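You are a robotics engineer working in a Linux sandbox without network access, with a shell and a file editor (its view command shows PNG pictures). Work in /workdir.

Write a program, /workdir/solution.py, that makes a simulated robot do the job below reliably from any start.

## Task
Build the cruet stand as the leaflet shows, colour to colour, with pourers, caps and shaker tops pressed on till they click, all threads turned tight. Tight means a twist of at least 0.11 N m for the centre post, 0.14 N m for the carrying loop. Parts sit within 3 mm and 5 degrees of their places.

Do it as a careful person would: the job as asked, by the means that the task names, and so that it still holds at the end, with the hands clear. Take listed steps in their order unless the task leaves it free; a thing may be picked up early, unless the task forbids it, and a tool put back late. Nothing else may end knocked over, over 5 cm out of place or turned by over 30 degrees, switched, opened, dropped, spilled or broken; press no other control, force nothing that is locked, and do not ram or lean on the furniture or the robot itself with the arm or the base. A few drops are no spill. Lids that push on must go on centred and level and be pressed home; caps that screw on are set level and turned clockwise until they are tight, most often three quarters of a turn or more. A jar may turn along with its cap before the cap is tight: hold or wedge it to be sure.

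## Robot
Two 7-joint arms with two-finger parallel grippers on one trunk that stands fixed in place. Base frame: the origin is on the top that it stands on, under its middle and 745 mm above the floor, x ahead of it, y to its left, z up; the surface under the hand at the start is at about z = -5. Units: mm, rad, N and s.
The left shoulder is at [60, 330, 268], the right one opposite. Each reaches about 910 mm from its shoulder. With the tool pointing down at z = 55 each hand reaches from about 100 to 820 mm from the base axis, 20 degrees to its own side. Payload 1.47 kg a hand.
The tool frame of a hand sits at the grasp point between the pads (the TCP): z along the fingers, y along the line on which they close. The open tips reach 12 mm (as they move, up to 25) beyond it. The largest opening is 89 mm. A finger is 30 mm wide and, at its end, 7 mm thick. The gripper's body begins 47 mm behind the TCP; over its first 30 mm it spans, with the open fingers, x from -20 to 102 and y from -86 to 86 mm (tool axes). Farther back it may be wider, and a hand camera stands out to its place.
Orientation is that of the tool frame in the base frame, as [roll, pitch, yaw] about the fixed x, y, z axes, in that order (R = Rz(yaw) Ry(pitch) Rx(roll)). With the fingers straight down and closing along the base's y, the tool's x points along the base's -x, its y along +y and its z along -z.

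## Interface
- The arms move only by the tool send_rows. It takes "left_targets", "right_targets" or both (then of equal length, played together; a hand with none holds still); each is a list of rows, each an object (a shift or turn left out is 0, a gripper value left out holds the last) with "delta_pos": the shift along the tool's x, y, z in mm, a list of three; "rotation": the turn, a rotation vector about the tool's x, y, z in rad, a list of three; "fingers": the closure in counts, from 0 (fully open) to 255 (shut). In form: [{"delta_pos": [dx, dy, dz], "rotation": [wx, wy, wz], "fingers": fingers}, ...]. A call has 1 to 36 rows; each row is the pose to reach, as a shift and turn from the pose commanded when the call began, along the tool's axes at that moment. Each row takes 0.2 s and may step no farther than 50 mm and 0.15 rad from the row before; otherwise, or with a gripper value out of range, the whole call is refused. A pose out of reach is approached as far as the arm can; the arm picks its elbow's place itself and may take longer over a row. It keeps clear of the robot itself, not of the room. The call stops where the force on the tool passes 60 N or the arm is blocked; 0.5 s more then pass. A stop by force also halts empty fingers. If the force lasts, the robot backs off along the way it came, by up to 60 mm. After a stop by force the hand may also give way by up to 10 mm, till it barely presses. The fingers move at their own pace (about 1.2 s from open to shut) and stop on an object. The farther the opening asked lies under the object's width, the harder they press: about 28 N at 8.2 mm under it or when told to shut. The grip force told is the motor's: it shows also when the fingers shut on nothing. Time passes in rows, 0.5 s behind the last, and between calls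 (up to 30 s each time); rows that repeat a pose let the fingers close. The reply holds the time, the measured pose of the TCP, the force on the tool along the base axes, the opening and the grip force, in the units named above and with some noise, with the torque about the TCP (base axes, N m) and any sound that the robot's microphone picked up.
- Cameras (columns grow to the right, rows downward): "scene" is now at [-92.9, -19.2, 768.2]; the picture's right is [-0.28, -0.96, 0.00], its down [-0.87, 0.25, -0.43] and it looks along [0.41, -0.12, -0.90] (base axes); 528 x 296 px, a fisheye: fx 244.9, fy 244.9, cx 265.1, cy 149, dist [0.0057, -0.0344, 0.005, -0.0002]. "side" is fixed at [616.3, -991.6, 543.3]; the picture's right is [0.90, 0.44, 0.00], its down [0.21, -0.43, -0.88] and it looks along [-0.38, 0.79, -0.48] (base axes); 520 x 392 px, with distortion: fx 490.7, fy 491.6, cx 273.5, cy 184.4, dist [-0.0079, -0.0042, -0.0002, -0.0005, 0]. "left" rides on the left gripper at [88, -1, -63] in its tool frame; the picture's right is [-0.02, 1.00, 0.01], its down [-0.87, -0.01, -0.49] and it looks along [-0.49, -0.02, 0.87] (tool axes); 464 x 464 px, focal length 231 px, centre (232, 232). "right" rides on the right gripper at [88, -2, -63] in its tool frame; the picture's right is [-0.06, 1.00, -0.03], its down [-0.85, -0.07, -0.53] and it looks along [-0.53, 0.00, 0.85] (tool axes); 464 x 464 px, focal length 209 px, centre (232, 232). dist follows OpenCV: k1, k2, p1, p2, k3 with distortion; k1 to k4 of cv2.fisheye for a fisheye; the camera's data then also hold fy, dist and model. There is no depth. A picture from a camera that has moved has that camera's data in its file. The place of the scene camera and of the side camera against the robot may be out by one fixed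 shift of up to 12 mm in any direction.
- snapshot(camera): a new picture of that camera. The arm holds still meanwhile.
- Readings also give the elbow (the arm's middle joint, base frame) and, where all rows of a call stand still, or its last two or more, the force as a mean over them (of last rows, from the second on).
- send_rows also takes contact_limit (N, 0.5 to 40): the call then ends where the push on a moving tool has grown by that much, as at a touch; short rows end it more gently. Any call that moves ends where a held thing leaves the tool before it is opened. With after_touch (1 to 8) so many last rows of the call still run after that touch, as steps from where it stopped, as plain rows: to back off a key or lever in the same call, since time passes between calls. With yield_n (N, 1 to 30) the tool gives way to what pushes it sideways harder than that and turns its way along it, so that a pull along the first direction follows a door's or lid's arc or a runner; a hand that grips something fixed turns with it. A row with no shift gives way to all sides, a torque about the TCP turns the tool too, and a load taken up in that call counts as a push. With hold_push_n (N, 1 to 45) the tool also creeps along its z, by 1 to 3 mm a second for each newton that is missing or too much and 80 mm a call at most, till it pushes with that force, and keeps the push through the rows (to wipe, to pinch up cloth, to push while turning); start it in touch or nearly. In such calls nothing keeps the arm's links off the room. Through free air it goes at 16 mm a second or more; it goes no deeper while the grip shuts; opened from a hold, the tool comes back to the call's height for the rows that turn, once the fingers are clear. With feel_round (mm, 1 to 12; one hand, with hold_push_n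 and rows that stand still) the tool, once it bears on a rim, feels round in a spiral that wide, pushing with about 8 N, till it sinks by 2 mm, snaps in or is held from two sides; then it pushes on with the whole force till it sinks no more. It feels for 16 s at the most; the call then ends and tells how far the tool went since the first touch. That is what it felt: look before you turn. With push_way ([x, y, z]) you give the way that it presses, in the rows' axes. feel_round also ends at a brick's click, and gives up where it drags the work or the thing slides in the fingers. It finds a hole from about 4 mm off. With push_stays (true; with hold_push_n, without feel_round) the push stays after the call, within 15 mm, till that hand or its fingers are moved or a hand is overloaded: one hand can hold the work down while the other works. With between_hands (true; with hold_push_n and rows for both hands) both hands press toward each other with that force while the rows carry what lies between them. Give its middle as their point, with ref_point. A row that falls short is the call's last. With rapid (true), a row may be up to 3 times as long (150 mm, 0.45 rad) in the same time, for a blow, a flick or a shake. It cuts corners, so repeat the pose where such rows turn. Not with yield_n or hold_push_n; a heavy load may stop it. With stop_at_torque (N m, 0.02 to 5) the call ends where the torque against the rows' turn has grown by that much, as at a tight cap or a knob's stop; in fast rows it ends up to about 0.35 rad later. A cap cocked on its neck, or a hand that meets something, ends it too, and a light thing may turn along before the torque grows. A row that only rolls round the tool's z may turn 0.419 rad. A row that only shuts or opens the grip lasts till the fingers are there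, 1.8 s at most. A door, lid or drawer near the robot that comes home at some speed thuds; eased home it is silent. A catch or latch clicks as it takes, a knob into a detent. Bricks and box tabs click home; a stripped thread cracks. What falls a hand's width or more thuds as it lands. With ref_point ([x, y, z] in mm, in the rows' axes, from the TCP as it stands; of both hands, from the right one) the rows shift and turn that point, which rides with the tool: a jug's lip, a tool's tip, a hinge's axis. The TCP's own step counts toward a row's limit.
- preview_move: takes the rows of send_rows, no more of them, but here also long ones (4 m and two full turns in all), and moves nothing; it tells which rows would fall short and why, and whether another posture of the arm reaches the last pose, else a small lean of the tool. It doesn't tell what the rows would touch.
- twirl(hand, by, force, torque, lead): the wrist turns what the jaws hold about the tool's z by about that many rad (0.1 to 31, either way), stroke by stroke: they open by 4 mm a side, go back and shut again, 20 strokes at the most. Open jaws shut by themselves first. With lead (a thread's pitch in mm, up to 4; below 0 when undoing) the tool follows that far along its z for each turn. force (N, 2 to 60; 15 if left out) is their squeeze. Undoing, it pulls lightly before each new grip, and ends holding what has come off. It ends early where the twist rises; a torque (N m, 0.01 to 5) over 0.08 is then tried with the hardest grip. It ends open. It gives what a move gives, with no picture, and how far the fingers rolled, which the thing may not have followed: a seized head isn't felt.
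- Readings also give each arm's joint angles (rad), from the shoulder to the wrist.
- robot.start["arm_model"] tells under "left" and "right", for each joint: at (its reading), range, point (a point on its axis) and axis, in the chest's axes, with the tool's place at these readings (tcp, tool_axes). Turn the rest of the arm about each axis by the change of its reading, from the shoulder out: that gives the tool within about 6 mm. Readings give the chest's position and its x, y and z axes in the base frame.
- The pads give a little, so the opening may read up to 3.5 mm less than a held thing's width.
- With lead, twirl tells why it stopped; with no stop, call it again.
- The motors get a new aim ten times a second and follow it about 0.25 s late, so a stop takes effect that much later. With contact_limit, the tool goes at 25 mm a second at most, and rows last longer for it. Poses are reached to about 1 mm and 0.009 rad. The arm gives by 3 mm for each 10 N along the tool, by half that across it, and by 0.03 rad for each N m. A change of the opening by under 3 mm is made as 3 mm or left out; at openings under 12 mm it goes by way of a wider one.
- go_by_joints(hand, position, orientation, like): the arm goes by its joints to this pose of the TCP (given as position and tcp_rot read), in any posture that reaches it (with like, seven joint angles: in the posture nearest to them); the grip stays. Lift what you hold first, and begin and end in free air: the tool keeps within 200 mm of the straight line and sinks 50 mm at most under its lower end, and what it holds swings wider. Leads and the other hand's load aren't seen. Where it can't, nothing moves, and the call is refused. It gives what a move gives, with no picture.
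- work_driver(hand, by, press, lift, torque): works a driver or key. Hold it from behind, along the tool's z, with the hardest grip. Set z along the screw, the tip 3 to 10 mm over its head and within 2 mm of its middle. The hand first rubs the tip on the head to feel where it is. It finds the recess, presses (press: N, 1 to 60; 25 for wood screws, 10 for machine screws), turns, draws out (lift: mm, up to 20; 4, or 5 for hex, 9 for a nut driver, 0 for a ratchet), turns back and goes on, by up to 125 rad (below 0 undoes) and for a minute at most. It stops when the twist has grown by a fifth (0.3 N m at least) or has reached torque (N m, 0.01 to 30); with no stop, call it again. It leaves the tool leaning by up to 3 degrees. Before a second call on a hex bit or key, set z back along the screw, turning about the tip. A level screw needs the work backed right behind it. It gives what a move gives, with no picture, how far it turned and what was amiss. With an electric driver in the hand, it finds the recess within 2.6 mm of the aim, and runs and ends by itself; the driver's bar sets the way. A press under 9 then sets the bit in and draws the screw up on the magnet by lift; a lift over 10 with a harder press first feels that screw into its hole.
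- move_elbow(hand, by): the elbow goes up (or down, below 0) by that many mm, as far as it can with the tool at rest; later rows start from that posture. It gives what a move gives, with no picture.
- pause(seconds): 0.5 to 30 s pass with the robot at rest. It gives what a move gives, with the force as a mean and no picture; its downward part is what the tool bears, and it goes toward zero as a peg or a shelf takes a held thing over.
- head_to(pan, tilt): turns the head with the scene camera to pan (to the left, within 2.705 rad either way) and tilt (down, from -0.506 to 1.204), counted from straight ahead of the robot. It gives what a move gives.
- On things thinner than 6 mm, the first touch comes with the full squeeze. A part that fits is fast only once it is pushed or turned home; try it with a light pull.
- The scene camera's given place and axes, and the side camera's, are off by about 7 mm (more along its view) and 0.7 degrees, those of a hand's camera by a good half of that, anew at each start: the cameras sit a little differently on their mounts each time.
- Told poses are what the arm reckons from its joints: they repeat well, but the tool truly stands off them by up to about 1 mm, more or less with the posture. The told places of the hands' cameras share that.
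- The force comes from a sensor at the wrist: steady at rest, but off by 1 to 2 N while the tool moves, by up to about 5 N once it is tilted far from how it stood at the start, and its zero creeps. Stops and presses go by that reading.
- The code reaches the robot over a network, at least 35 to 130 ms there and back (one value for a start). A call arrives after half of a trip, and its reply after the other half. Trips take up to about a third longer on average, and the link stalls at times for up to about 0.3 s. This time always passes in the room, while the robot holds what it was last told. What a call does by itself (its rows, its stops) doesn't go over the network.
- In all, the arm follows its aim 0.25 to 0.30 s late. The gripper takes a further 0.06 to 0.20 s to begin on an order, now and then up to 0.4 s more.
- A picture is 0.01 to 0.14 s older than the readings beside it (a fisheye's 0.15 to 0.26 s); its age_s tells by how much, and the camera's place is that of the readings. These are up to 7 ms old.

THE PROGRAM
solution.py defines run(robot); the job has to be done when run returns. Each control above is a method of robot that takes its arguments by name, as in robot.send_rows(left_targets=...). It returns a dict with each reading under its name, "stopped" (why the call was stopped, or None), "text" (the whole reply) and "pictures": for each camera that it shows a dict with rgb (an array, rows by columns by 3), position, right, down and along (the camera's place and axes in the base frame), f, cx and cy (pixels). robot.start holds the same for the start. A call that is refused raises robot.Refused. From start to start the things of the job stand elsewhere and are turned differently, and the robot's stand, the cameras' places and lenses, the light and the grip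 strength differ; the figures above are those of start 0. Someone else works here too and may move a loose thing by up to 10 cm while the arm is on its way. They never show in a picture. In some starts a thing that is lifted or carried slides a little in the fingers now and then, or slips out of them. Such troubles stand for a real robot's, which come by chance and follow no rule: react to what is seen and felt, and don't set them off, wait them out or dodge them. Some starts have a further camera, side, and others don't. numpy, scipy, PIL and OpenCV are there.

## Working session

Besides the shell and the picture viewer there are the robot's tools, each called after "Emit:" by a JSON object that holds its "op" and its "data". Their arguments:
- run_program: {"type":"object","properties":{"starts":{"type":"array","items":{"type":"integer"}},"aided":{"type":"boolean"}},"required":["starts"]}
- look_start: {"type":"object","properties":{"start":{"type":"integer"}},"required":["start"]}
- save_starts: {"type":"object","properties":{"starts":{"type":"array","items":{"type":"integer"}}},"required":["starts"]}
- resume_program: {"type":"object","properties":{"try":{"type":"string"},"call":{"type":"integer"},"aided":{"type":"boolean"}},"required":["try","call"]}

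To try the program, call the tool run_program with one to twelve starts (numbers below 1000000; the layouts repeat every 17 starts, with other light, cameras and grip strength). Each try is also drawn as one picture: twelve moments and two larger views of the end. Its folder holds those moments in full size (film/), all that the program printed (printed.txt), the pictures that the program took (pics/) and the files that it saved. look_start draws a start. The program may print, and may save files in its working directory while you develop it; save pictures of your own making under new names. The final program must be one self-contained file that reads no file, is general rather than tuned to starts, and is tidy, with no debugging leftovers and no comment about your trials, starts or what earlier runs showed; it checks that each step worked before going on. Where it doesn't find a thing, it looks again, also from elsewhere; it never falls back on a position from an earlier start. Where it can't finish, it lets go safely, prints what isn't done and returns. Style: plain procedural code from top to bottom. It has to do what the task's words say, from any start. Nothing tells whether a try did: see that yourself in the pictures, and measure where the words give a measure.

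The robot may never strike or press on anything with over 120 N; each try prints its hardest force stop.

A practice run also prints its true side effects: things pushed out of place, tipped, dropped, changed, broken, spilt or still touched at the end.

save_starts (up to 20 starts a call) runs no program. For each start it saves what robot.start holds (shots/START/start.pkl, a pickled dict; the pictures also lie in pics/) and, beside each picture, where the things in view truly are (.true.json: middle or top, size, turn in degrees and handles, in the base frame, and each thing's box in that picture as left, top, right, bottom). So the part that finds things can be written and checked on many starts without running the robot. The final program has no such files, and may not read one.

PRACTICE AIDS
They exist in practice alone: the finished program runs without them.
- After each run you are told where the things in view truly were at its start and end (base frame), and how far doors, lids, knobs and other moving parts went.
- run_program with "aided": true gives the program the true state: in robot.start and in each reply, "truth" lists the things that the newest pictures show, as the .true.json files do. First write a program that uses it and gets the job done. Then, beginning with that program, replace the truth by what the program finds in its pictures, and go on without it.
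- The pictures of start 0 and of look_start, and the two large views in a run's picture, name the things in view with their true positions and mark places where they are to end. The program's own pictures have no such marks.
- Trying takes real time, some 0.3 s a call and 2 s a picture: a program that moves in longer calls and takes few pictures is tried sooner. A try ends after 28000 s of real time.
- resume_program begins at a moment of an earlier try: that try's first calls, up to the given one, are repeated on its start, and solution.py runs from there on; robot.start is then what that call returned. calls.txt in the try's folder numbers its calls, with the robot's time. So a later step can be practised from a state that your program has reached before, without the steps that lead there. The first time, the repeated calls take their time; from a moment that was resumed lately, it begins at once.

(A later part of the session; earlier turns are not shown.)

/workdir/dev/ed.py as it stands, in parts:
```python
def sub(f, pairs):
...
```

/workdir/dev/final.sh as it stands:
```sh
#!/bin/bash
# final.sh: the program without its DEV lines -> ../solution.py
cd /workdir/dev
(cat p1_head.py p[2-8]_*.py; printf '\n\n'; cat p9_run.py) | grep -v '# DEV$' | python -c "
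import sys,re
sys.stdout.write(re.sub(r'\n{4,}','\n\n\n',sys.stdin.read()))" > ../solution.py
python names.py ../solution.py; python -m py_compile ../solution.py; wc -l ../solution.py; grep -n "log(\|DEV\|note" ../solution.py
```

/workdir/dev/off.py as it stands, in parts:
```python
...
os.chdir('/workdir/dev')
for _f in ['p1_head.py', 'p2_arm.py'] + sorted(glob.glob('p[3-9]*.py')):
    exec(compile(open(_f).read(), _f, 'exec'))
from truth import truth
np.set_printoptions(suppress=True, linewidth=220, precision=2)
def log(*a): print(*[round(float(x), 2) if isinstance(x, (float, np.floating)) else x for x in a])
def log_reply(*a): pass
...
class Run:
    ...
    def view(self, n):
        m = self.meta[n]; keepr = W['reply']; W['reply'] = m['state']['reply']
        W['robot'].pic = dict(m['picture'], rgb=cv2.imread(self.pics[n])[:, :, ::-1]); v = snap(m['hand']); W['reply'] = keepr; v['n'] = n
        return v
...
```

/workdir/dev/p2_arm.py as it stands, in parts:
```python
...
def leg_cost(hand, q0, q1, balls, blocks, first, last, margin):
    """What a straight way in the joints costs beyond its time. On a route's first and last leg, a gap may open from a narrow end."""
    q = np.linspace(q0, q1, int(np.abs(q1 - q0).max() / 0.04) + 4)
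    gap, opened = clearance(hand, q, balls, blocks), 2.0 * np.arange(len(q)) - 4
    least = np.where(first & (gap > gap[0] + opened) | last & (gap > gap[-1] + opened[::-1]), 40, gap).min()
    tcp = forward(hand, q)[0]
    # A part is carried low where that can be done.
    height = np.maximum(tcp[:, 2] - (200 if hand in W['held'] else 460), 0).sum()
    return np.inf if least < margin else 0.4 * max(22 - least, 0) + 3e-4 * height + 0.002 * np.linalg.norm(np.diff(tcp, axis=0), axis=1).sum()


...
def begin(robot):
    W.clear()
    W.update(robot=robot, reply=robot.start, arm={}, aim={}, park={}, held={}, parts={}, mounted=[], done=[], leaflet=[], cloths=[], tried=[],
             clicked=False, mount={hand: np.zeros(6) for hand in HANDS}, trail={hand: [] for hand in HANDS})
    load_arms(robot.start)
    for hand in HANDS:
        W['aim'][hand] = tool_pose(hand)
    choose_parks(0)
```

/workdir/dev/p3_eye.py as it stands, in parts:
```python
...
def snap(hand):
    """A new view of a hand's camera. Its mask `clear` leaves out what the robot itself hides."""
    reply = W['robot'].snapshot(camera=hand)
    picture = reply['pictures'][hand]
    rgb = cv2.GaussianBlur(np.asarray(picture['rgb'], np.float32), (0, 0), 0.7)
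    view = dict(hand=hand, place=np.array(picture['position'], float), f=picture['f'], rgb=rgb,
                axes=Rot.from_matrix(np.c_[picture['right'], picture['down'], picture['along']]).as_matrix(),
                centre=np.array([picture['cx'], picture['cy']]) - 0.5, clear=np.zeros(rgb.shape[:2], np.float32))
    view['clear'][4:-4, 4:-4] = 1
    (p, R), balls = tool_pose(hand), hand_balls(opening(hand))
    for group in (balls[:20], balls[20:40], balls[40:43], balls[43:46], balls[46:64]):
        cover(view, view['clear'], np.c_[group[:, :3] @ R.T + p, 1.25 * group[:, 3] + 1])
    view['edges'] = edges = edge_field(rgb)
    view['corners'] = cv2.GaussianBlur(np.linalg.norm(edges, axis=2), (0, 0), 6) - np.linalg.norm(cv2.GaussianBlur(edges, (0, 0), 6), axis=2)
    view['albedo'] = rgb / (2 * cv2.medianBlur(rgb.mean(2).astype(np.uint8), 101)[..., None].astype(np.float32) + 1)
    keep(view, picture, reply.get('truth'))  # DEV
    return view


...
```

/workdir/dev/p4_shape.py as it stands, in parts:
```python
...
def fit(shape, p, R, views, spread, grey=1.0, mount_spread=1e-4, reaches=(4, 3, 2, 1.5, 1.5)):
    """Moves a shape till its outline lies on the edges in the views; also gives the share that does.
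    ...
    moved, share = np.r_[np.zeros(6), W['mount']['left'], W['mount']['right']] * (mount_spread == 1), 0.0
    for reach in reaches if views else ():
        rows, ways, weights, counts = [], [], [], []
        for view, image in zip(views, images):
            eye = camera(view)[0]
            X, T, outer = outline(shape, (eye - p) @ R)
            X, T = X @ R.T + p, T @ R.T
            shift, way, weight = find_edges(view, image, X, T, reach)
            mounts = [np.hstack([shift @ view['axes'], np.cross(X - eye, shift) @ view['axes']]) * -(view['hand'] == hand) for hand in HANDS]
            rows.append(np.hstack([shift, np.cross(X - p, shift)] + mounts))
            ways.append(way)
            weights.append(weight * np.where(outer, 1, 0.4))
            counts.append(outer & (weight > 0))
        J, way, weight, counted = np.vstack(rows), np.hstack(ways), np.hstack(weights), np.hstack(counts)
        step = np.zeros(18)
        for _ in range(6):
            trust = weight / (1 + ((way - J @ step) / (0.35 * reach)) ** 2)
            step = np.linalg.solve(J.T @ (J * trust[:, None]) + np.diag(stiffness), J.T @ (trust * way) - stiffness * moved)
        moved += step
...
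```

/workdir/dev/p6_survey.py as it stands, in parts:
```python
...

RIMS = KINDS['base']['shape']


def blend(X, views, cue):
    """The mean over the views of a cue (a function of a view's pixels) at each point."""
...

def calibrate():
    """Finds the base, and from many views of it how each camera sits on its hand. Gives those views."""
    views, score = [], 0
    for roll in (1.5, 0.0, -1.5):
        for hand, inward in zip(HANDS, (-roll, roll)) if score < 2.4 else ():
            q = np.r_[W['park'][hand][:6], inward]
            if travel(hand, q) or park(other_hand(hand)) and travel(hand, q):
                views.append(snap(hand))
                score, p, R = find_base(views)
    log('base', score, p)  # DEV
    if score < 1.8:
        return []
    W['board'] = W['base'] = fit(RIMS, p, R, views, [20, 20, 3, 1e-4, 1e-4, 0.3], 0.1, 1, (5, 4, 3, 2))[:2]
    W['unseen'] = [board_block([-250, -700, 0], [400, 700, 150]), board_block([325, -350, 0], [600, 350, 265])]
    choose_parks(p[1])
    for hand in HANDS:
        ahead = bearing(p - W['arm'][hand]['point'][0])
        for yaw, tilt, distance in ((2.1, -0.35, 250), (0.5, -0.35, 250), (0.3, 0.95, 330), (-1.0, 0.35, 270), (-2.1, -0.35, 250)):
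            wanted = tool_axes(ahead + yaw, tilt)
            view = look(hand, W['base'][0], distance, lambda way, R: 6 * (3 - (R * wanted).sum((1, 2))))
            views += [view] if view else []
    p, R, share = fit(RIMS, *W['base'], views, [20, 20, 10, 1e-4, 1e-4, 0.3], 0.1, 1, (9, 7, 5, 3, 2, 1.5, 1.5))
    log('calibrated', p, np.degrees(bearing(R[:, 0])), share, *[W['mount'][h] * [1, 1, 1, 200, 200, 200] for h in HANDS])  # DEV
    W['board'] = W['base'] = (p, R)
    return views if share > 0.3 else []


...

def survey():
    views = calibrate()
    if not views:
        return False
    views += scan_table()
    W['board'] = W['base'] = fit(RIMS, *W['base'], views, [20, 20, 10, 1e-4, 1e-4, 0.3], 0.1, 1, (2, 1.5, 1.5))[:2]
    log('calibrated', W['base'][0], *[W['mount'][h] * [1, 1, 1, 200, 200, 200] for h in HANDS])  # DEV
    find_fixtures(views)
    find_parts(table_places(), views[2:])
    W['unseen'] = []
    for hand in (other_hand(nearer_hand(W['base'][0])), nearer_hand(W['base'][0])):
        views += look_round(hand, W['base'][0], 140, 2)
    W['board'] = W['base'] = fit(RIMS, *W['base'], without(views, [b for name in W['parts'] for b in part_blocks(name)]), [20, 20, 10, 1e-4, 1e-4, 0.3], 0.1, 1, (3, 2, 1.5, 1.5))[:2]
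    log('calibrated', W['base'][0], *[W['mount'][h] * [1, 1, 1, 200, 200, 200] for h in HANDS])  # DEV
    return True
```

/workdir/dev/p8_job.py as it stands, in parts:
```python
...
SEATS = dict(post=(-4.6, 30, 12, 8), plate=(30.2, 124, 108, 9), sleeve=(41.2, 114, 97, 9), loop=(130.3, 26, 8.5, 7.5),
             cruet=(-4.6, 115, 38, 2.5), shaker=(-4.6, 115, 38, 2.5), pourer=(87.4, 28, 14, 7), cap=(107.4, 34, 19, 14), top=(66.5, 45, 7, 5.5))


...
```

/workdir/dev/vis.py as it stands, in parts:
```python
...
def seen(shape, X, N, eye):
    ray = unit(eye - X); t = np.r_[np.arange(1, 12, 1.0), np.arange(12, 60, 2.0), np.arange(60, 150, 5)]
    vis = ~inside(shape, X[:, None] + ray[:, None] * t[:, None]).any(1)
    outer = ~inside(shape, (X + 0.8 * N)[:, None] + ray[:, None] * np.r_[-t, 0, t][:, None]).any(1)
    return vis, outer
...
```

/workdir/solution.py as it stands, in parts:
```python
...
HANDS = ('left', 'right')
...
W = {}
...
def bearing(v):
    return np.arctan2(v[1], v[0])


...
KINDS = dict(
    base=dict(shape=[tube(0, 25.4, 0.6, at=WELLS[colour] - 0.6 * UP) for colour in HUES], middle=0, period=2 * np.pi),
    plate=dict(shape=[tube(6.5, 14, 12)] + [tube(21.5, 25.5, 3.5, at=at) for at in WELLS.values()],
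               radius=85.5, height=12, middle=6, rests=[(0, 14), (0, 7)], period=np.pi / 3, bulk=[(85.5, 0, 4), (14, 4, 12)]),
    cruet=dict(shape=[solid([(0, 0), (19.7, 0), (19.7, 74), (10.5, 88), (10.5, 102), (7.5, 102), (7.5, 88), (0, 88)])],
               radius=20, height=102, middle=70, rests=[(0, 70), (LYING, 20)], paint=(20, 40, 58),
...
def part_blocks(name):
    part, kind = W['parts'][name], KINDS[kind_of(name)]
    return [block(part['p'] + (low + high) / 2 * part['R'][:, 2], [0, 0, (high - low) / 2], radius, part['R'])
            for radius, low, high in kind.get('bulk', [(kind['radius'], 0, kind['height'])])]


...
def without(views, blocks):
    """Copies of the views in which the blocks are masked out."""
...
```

```bash
cd /workdir/dev && for f in ../runs/0{28,30,31,38,49}_*/log.txt; do grep -m1 '\] base' $f | awk '{printf "%s ", $4}'; grep -m1 calibrated $f | sed 's/.*calibrated \[[^]]*\]//' | awk '{printf "%s | ", $2}'; done; cat > /tmp/e6.py <<'EOF'
from ed import sub
sub('p2_arm.py', [("""    return np.inf if least < margin else 0.4 * max(22 - least, 0) + 3e-4 * height + 0.002 * np.linalg.norm(np.diff(tcp, axis=0), axis=1).sum()
""", """    length = np.linalg.norm(np.diff(tcp, axis=0), axis=1).sum()
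    return np.inf if least < margin else 0.4 * max(22 - least, 0) + 3e-4 * height + 0.002 * length
"""),
("""mounted=[], done=[], leaflet=[], cloths=[], tried=[],
             clicked=False, mount""", """mounted=[], done=[], leaflet=[], cloths=[],
             unseen=[], tried=[], clicked=False, mount""")])
sub('p3_eye.py', [("""    view['corners'] = cv2.GaussianBlur(np.linalg.norm(edges, axis=2), (0, 0), 6) - np.linalg.norm(cv2.GaussianBlur(edges, (0, 0), 6), axis=2)
""", """    straight = np.linalg.norm(cv2.GaussianBlur(edges, (0, 0), 6), axis=2)
    view['corners'] = cv2.GaussianBlur(np.linalg.norm(edges, axis=2), (0, 0), 6) - straight
""")])
sub('p4_shape.py', [("""            mounts = [np.hstack([shift @ view['axes'], np.cross(X - eye, shift) @ view['axes']]) * -(view['hand'] == hand) for hand in HANDS]
            rows.append(np.hstack([shift, np.cross(X - p, shift)] + mounts))
""", """            mount = np.hstack([shift @ view['axes'], np.cross(X - eye, shift) @ view['axes']])
            rows.append(np.hstack([shift, np.cross(X - p, shift)] + [mount * -(view['hand'] == hand) for hand in HANDS]))
""")])
sub('p6_survey.py', [("""def calibrate():
""", """def fit_wells(p, R, views, reaches, rise=10):
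    \"\"\"Refines the base's pose along with the cameras' mounts. Gives the share of the wells' rims that fits the views.\"\"\"
    p, R, share = fit(KINDS['base']['shape'], p, R, views, [20, 20, rise, 1e-4, 1e-4, 0.3], 0.1, 1, reaches)
    W['board'] = W['base'] = (p, R)
    log('calibrated', p, np.degrees(bearing(R[:, 0])), share, *[W['mount'][h] * [1, 1, 1, 200, 200, 200] for h in HANDS])  # DEV
    return share


def calibrate():
"""),
("""RIMS = KINDS['base']['shape']


""", ""),
("""    W['board'] = W['base'] = fit(RIMS, p, R, views, [20, 20, 3, 1e-4, 1e-4, 0.3], 0.1, 1, (5, 4, 3, 2))[:2]
""", """    fit_wells(p, R, views, (5, 4, 3, 2), 3)
"""),
("""    p, R, share = fit(RIMS, *W['base'], views, [20, 20, 10, 1e-4, 1e-4, 0.3], 0.1, 1, (9, 7, 5, 3, 2, 1.5, 1.5))
    log('calibrated', p, np.degrees(bearing(R[:, 0])), share, *[W['mount'][h] * [1, 1, 1, 200, 200, 200] for h in HANDS])  # DEV
    W['board'] = W['base'] = (p, R)
    return views if share > 0.3 else []
""", """    return views if fit_wells(*W['base'], views, (9, 7, 5, 3, 2, 1.5, 1.5)) > 0.3 else []
"""),
("""def survey():
    views = calibrate()
""", """def survey():
    \"\"\"Finds the base, what stands around, and the parts. False if there is no base to be seen.\"\"\"
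    views = calibrate() or calibrate()
"""),
("""    W['board'] = W['base'] = fit(RIMS, *W['base'], views, [20, 20, 10, 1e-4, 1e-4, 0.3], 0.1, 1, (2, 1.5, 1.5))[:2]
    log('calibrated', W['base'][0], *[W['mount'][h] * [1, 1, 1, 200, 200, 200] for h in HANDS])  # DEV
""", """    fit_wells(*W['base'], views, (2, 1.5, 1.5))
"""),
("""    W['board'] = W['base'] = fit(RIMS, *W['base'], without(views, [b for name in W['parts'] for b in part_blocks(name)]), [20, 20, 10, 1e-4, 1e-4, 0.3], 0.1, 1, (3, 2, 1.5, 1.5))[:2]
    log('calibrated', W['base'][0], *[W['mount'][h] * [1, 1, 1, 200, 200, 200] for h in HANDS])  # DEV
""", """    fit_wells(*W['base'], without(views, [b for name in W['parts'] for b in part_blocks(name)]), (3, 2, 1.5, 1.5))
""")])
sub('p8_job.py', [(""" pourer=(87.4, 28, 14, 7), cap=(107.4, 34, 19, 14), top=(66.5, 45, 7, 5.5))""", """
             pourer=(87.4, 28, 14, 7), cap=(107.4, 34, 19, 14), top=(66.5, 45, 7, 5.5))""")])
sub('off.py', [("from truth import truth\n", "from truth import truth\nRIMS = KINDS['base']['shape']\n")])
EOF
PYTHONPATH=. python /tmp/e6.py; ./final.sh; sed -n '/the survey$/,/^def find_fixtures/p' ../solution.py
```

```text
3.24 0.69 | 3.23 0.73 | 3.3 0.66 | 3.22 0.65 | 2.98 0.7 | 3.11 0.59 | 3.39 0.67 | 3.22 0.52 | 3.17 0.75 | 2.78 0.66 | 3.46 0.67 | 3.11 0.66 | 3.28 0.69 | 3.3 0.6 | 3.33 0.67 | 3.35 0.57 | 3.26 0.57 | 3.41 0.7 | 2.98 0.6 | 3.43 0.71 | 3.31 0.65 | 3.33 0.65 | 2.98 0.65 | 3.22 0.68 | 3.42 0.68 | 2.92 0.66 | 3.11 0.71 | 3.4 0.66 | 3.3 0.67 | 3.31 0.74 | 3.42 0.61 | 3.38 0.63 | 3.4 0.67 | 3.17 0.68 | 3.13 0.66 | 3.39 0.57 | 3.38 0.67 | 3.16 0.66 | 3.26 0.64 | 3.42 0.7 | 3.45 0.59 | 3.4 0.54 | 3.29 0.65 | 3.07 0.69 | 3.18 0.57 | 3.23 0.63 | 3.02 0.63 | 3.16 0.69 | 3.18 0.57 | 3.27 0.69 | 3.38 0.72 | 2.94 0.64 | 3.36 0.66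 | 3.22 0.73 | 3.42 0.66 | 3.43 0.54 | 3.38 0.68 | 3.32 0.69 | 3.38 0.63 | 3.29 0.75 | unused: []
1923 ../solution.py
1298:                total += sign * facing ** 2 * np.log(uneven.min() / most + 0.01)
1458:    """Sets the held part down at the best of the goals, or else under the hand. One that has slipped out is noted as lost."""
# ---------------------------------------------------------------- the survey

def blend(X, views, cue):
    """The mean over the views of a cue (a function of a view's pixels) at each point."""
    total, weight = 0, 0.3
    for view in views:
        pixels = project(view, X)
        clear = sample(view['clear'], pixels)
        total, weight = total + clear * cue(sample(view['rgb'], pixels) / (2 * np.median(view['rgb'][::8, ::8]))), weight + clear
    return total / weight


def find_base(views):
    """The base's rough pose, from the colours of its wells: (score, p, R)."""
    X, best = grid([380, 0, 18], 400, 600, 4), (0, None, None)
    maps = {colour: blend(X, views, lambda rgb: likeness(rgb, colour)) for colour in HUES}
    spots = {colour: cv2.GaussianBlur(m, (0, 0), 3) - cv2.GaussianBlur(m, (0, 0), 9) for colour, m in maps.items()}
    for yaw in np.arange(0, 6.28, 0.08):
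        R = turn(UP, yaw)
        score = sum(np.sqrt(np.roll(spots[c], -np.round(R @ WELLS[c] / 4)[:2].astype(int), (0, 1)).clip(0)) for c in HUES)
        if score.max() > best[0]:
            best = (score.max(), X.reshape(-1, 3)[score.argmax()], R)
    return best


def fit_wells(p, R, views, reaches, rise=10):
    """Refines the base's pose along with the cameras' mounts. Gives the share of the wells' rims that fits the views."""
    p, R, share = fit(KINDS['base']['shape'], p, R, views, [20, 20, rise, 1e-4, 1e-4, 0.3], 0.1, 1, reaches)
    W['board'] = W['base'] = (p, R)
    return share


def calibrate():
    """Finds the base, and from many views of it how each camera sits on its hand. Gives those views."""
    views, score = [], 0
    for roll in (1.5, 0.0, -1.5):
        for hand, inward in zip(HANDS, (-roll, roll)) if score < 2.4 else ():
            q = np.r_[W['park'][hand][:6], inward]
            if travel(hand, q) or park(other_hand(hand)) and travel(hand, q):
                views.append(snap(hand))
                score, p, R = find_base(views)
    if score < 1.8:
        return []
    fit_wells(p, R, views, (5, 4, 3, 2), 3)
    W['unseen'] = [board_block([-250, -700, 0], [400, 700, 150]), board_block([325, -350, 0], [600, 350, 265])]
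    choose_parks(p[1])
    for hand in HANDS:
        ahead = bearing(p - W['arm'][hand]['point'][0])
        for yaw, tilt, distance in ((2.1, -0.35, 250), (0.5, -0.35, 250), (0.3, 0.95, 330), (-1.0, 0.35, 270), (-2.1, -0.35, 250)):
            wanted = tool_axes(ahead + yaw, tilt)
            view = look(hand, W['base'][0], distance, lambda way, R: 6 * (3 - (R * wanted).sum((1, 2))))
            views += [view] if view else []
    return views if fit_wells(*W['base'], views, (9, 7, 5, 3, 2, 1.5, 1.5)) > 0.3 else []


def find_fixtures(views):
```

```bash
cd /workdir && wc -l solution.py && python -c "import ast;ast.parse(open('solution.py').read());print('ok')" && grep -n "open(\|pickle\|truth\|savez\|imwrite" solution.py
```

```text
1923 solution.py
ok
```

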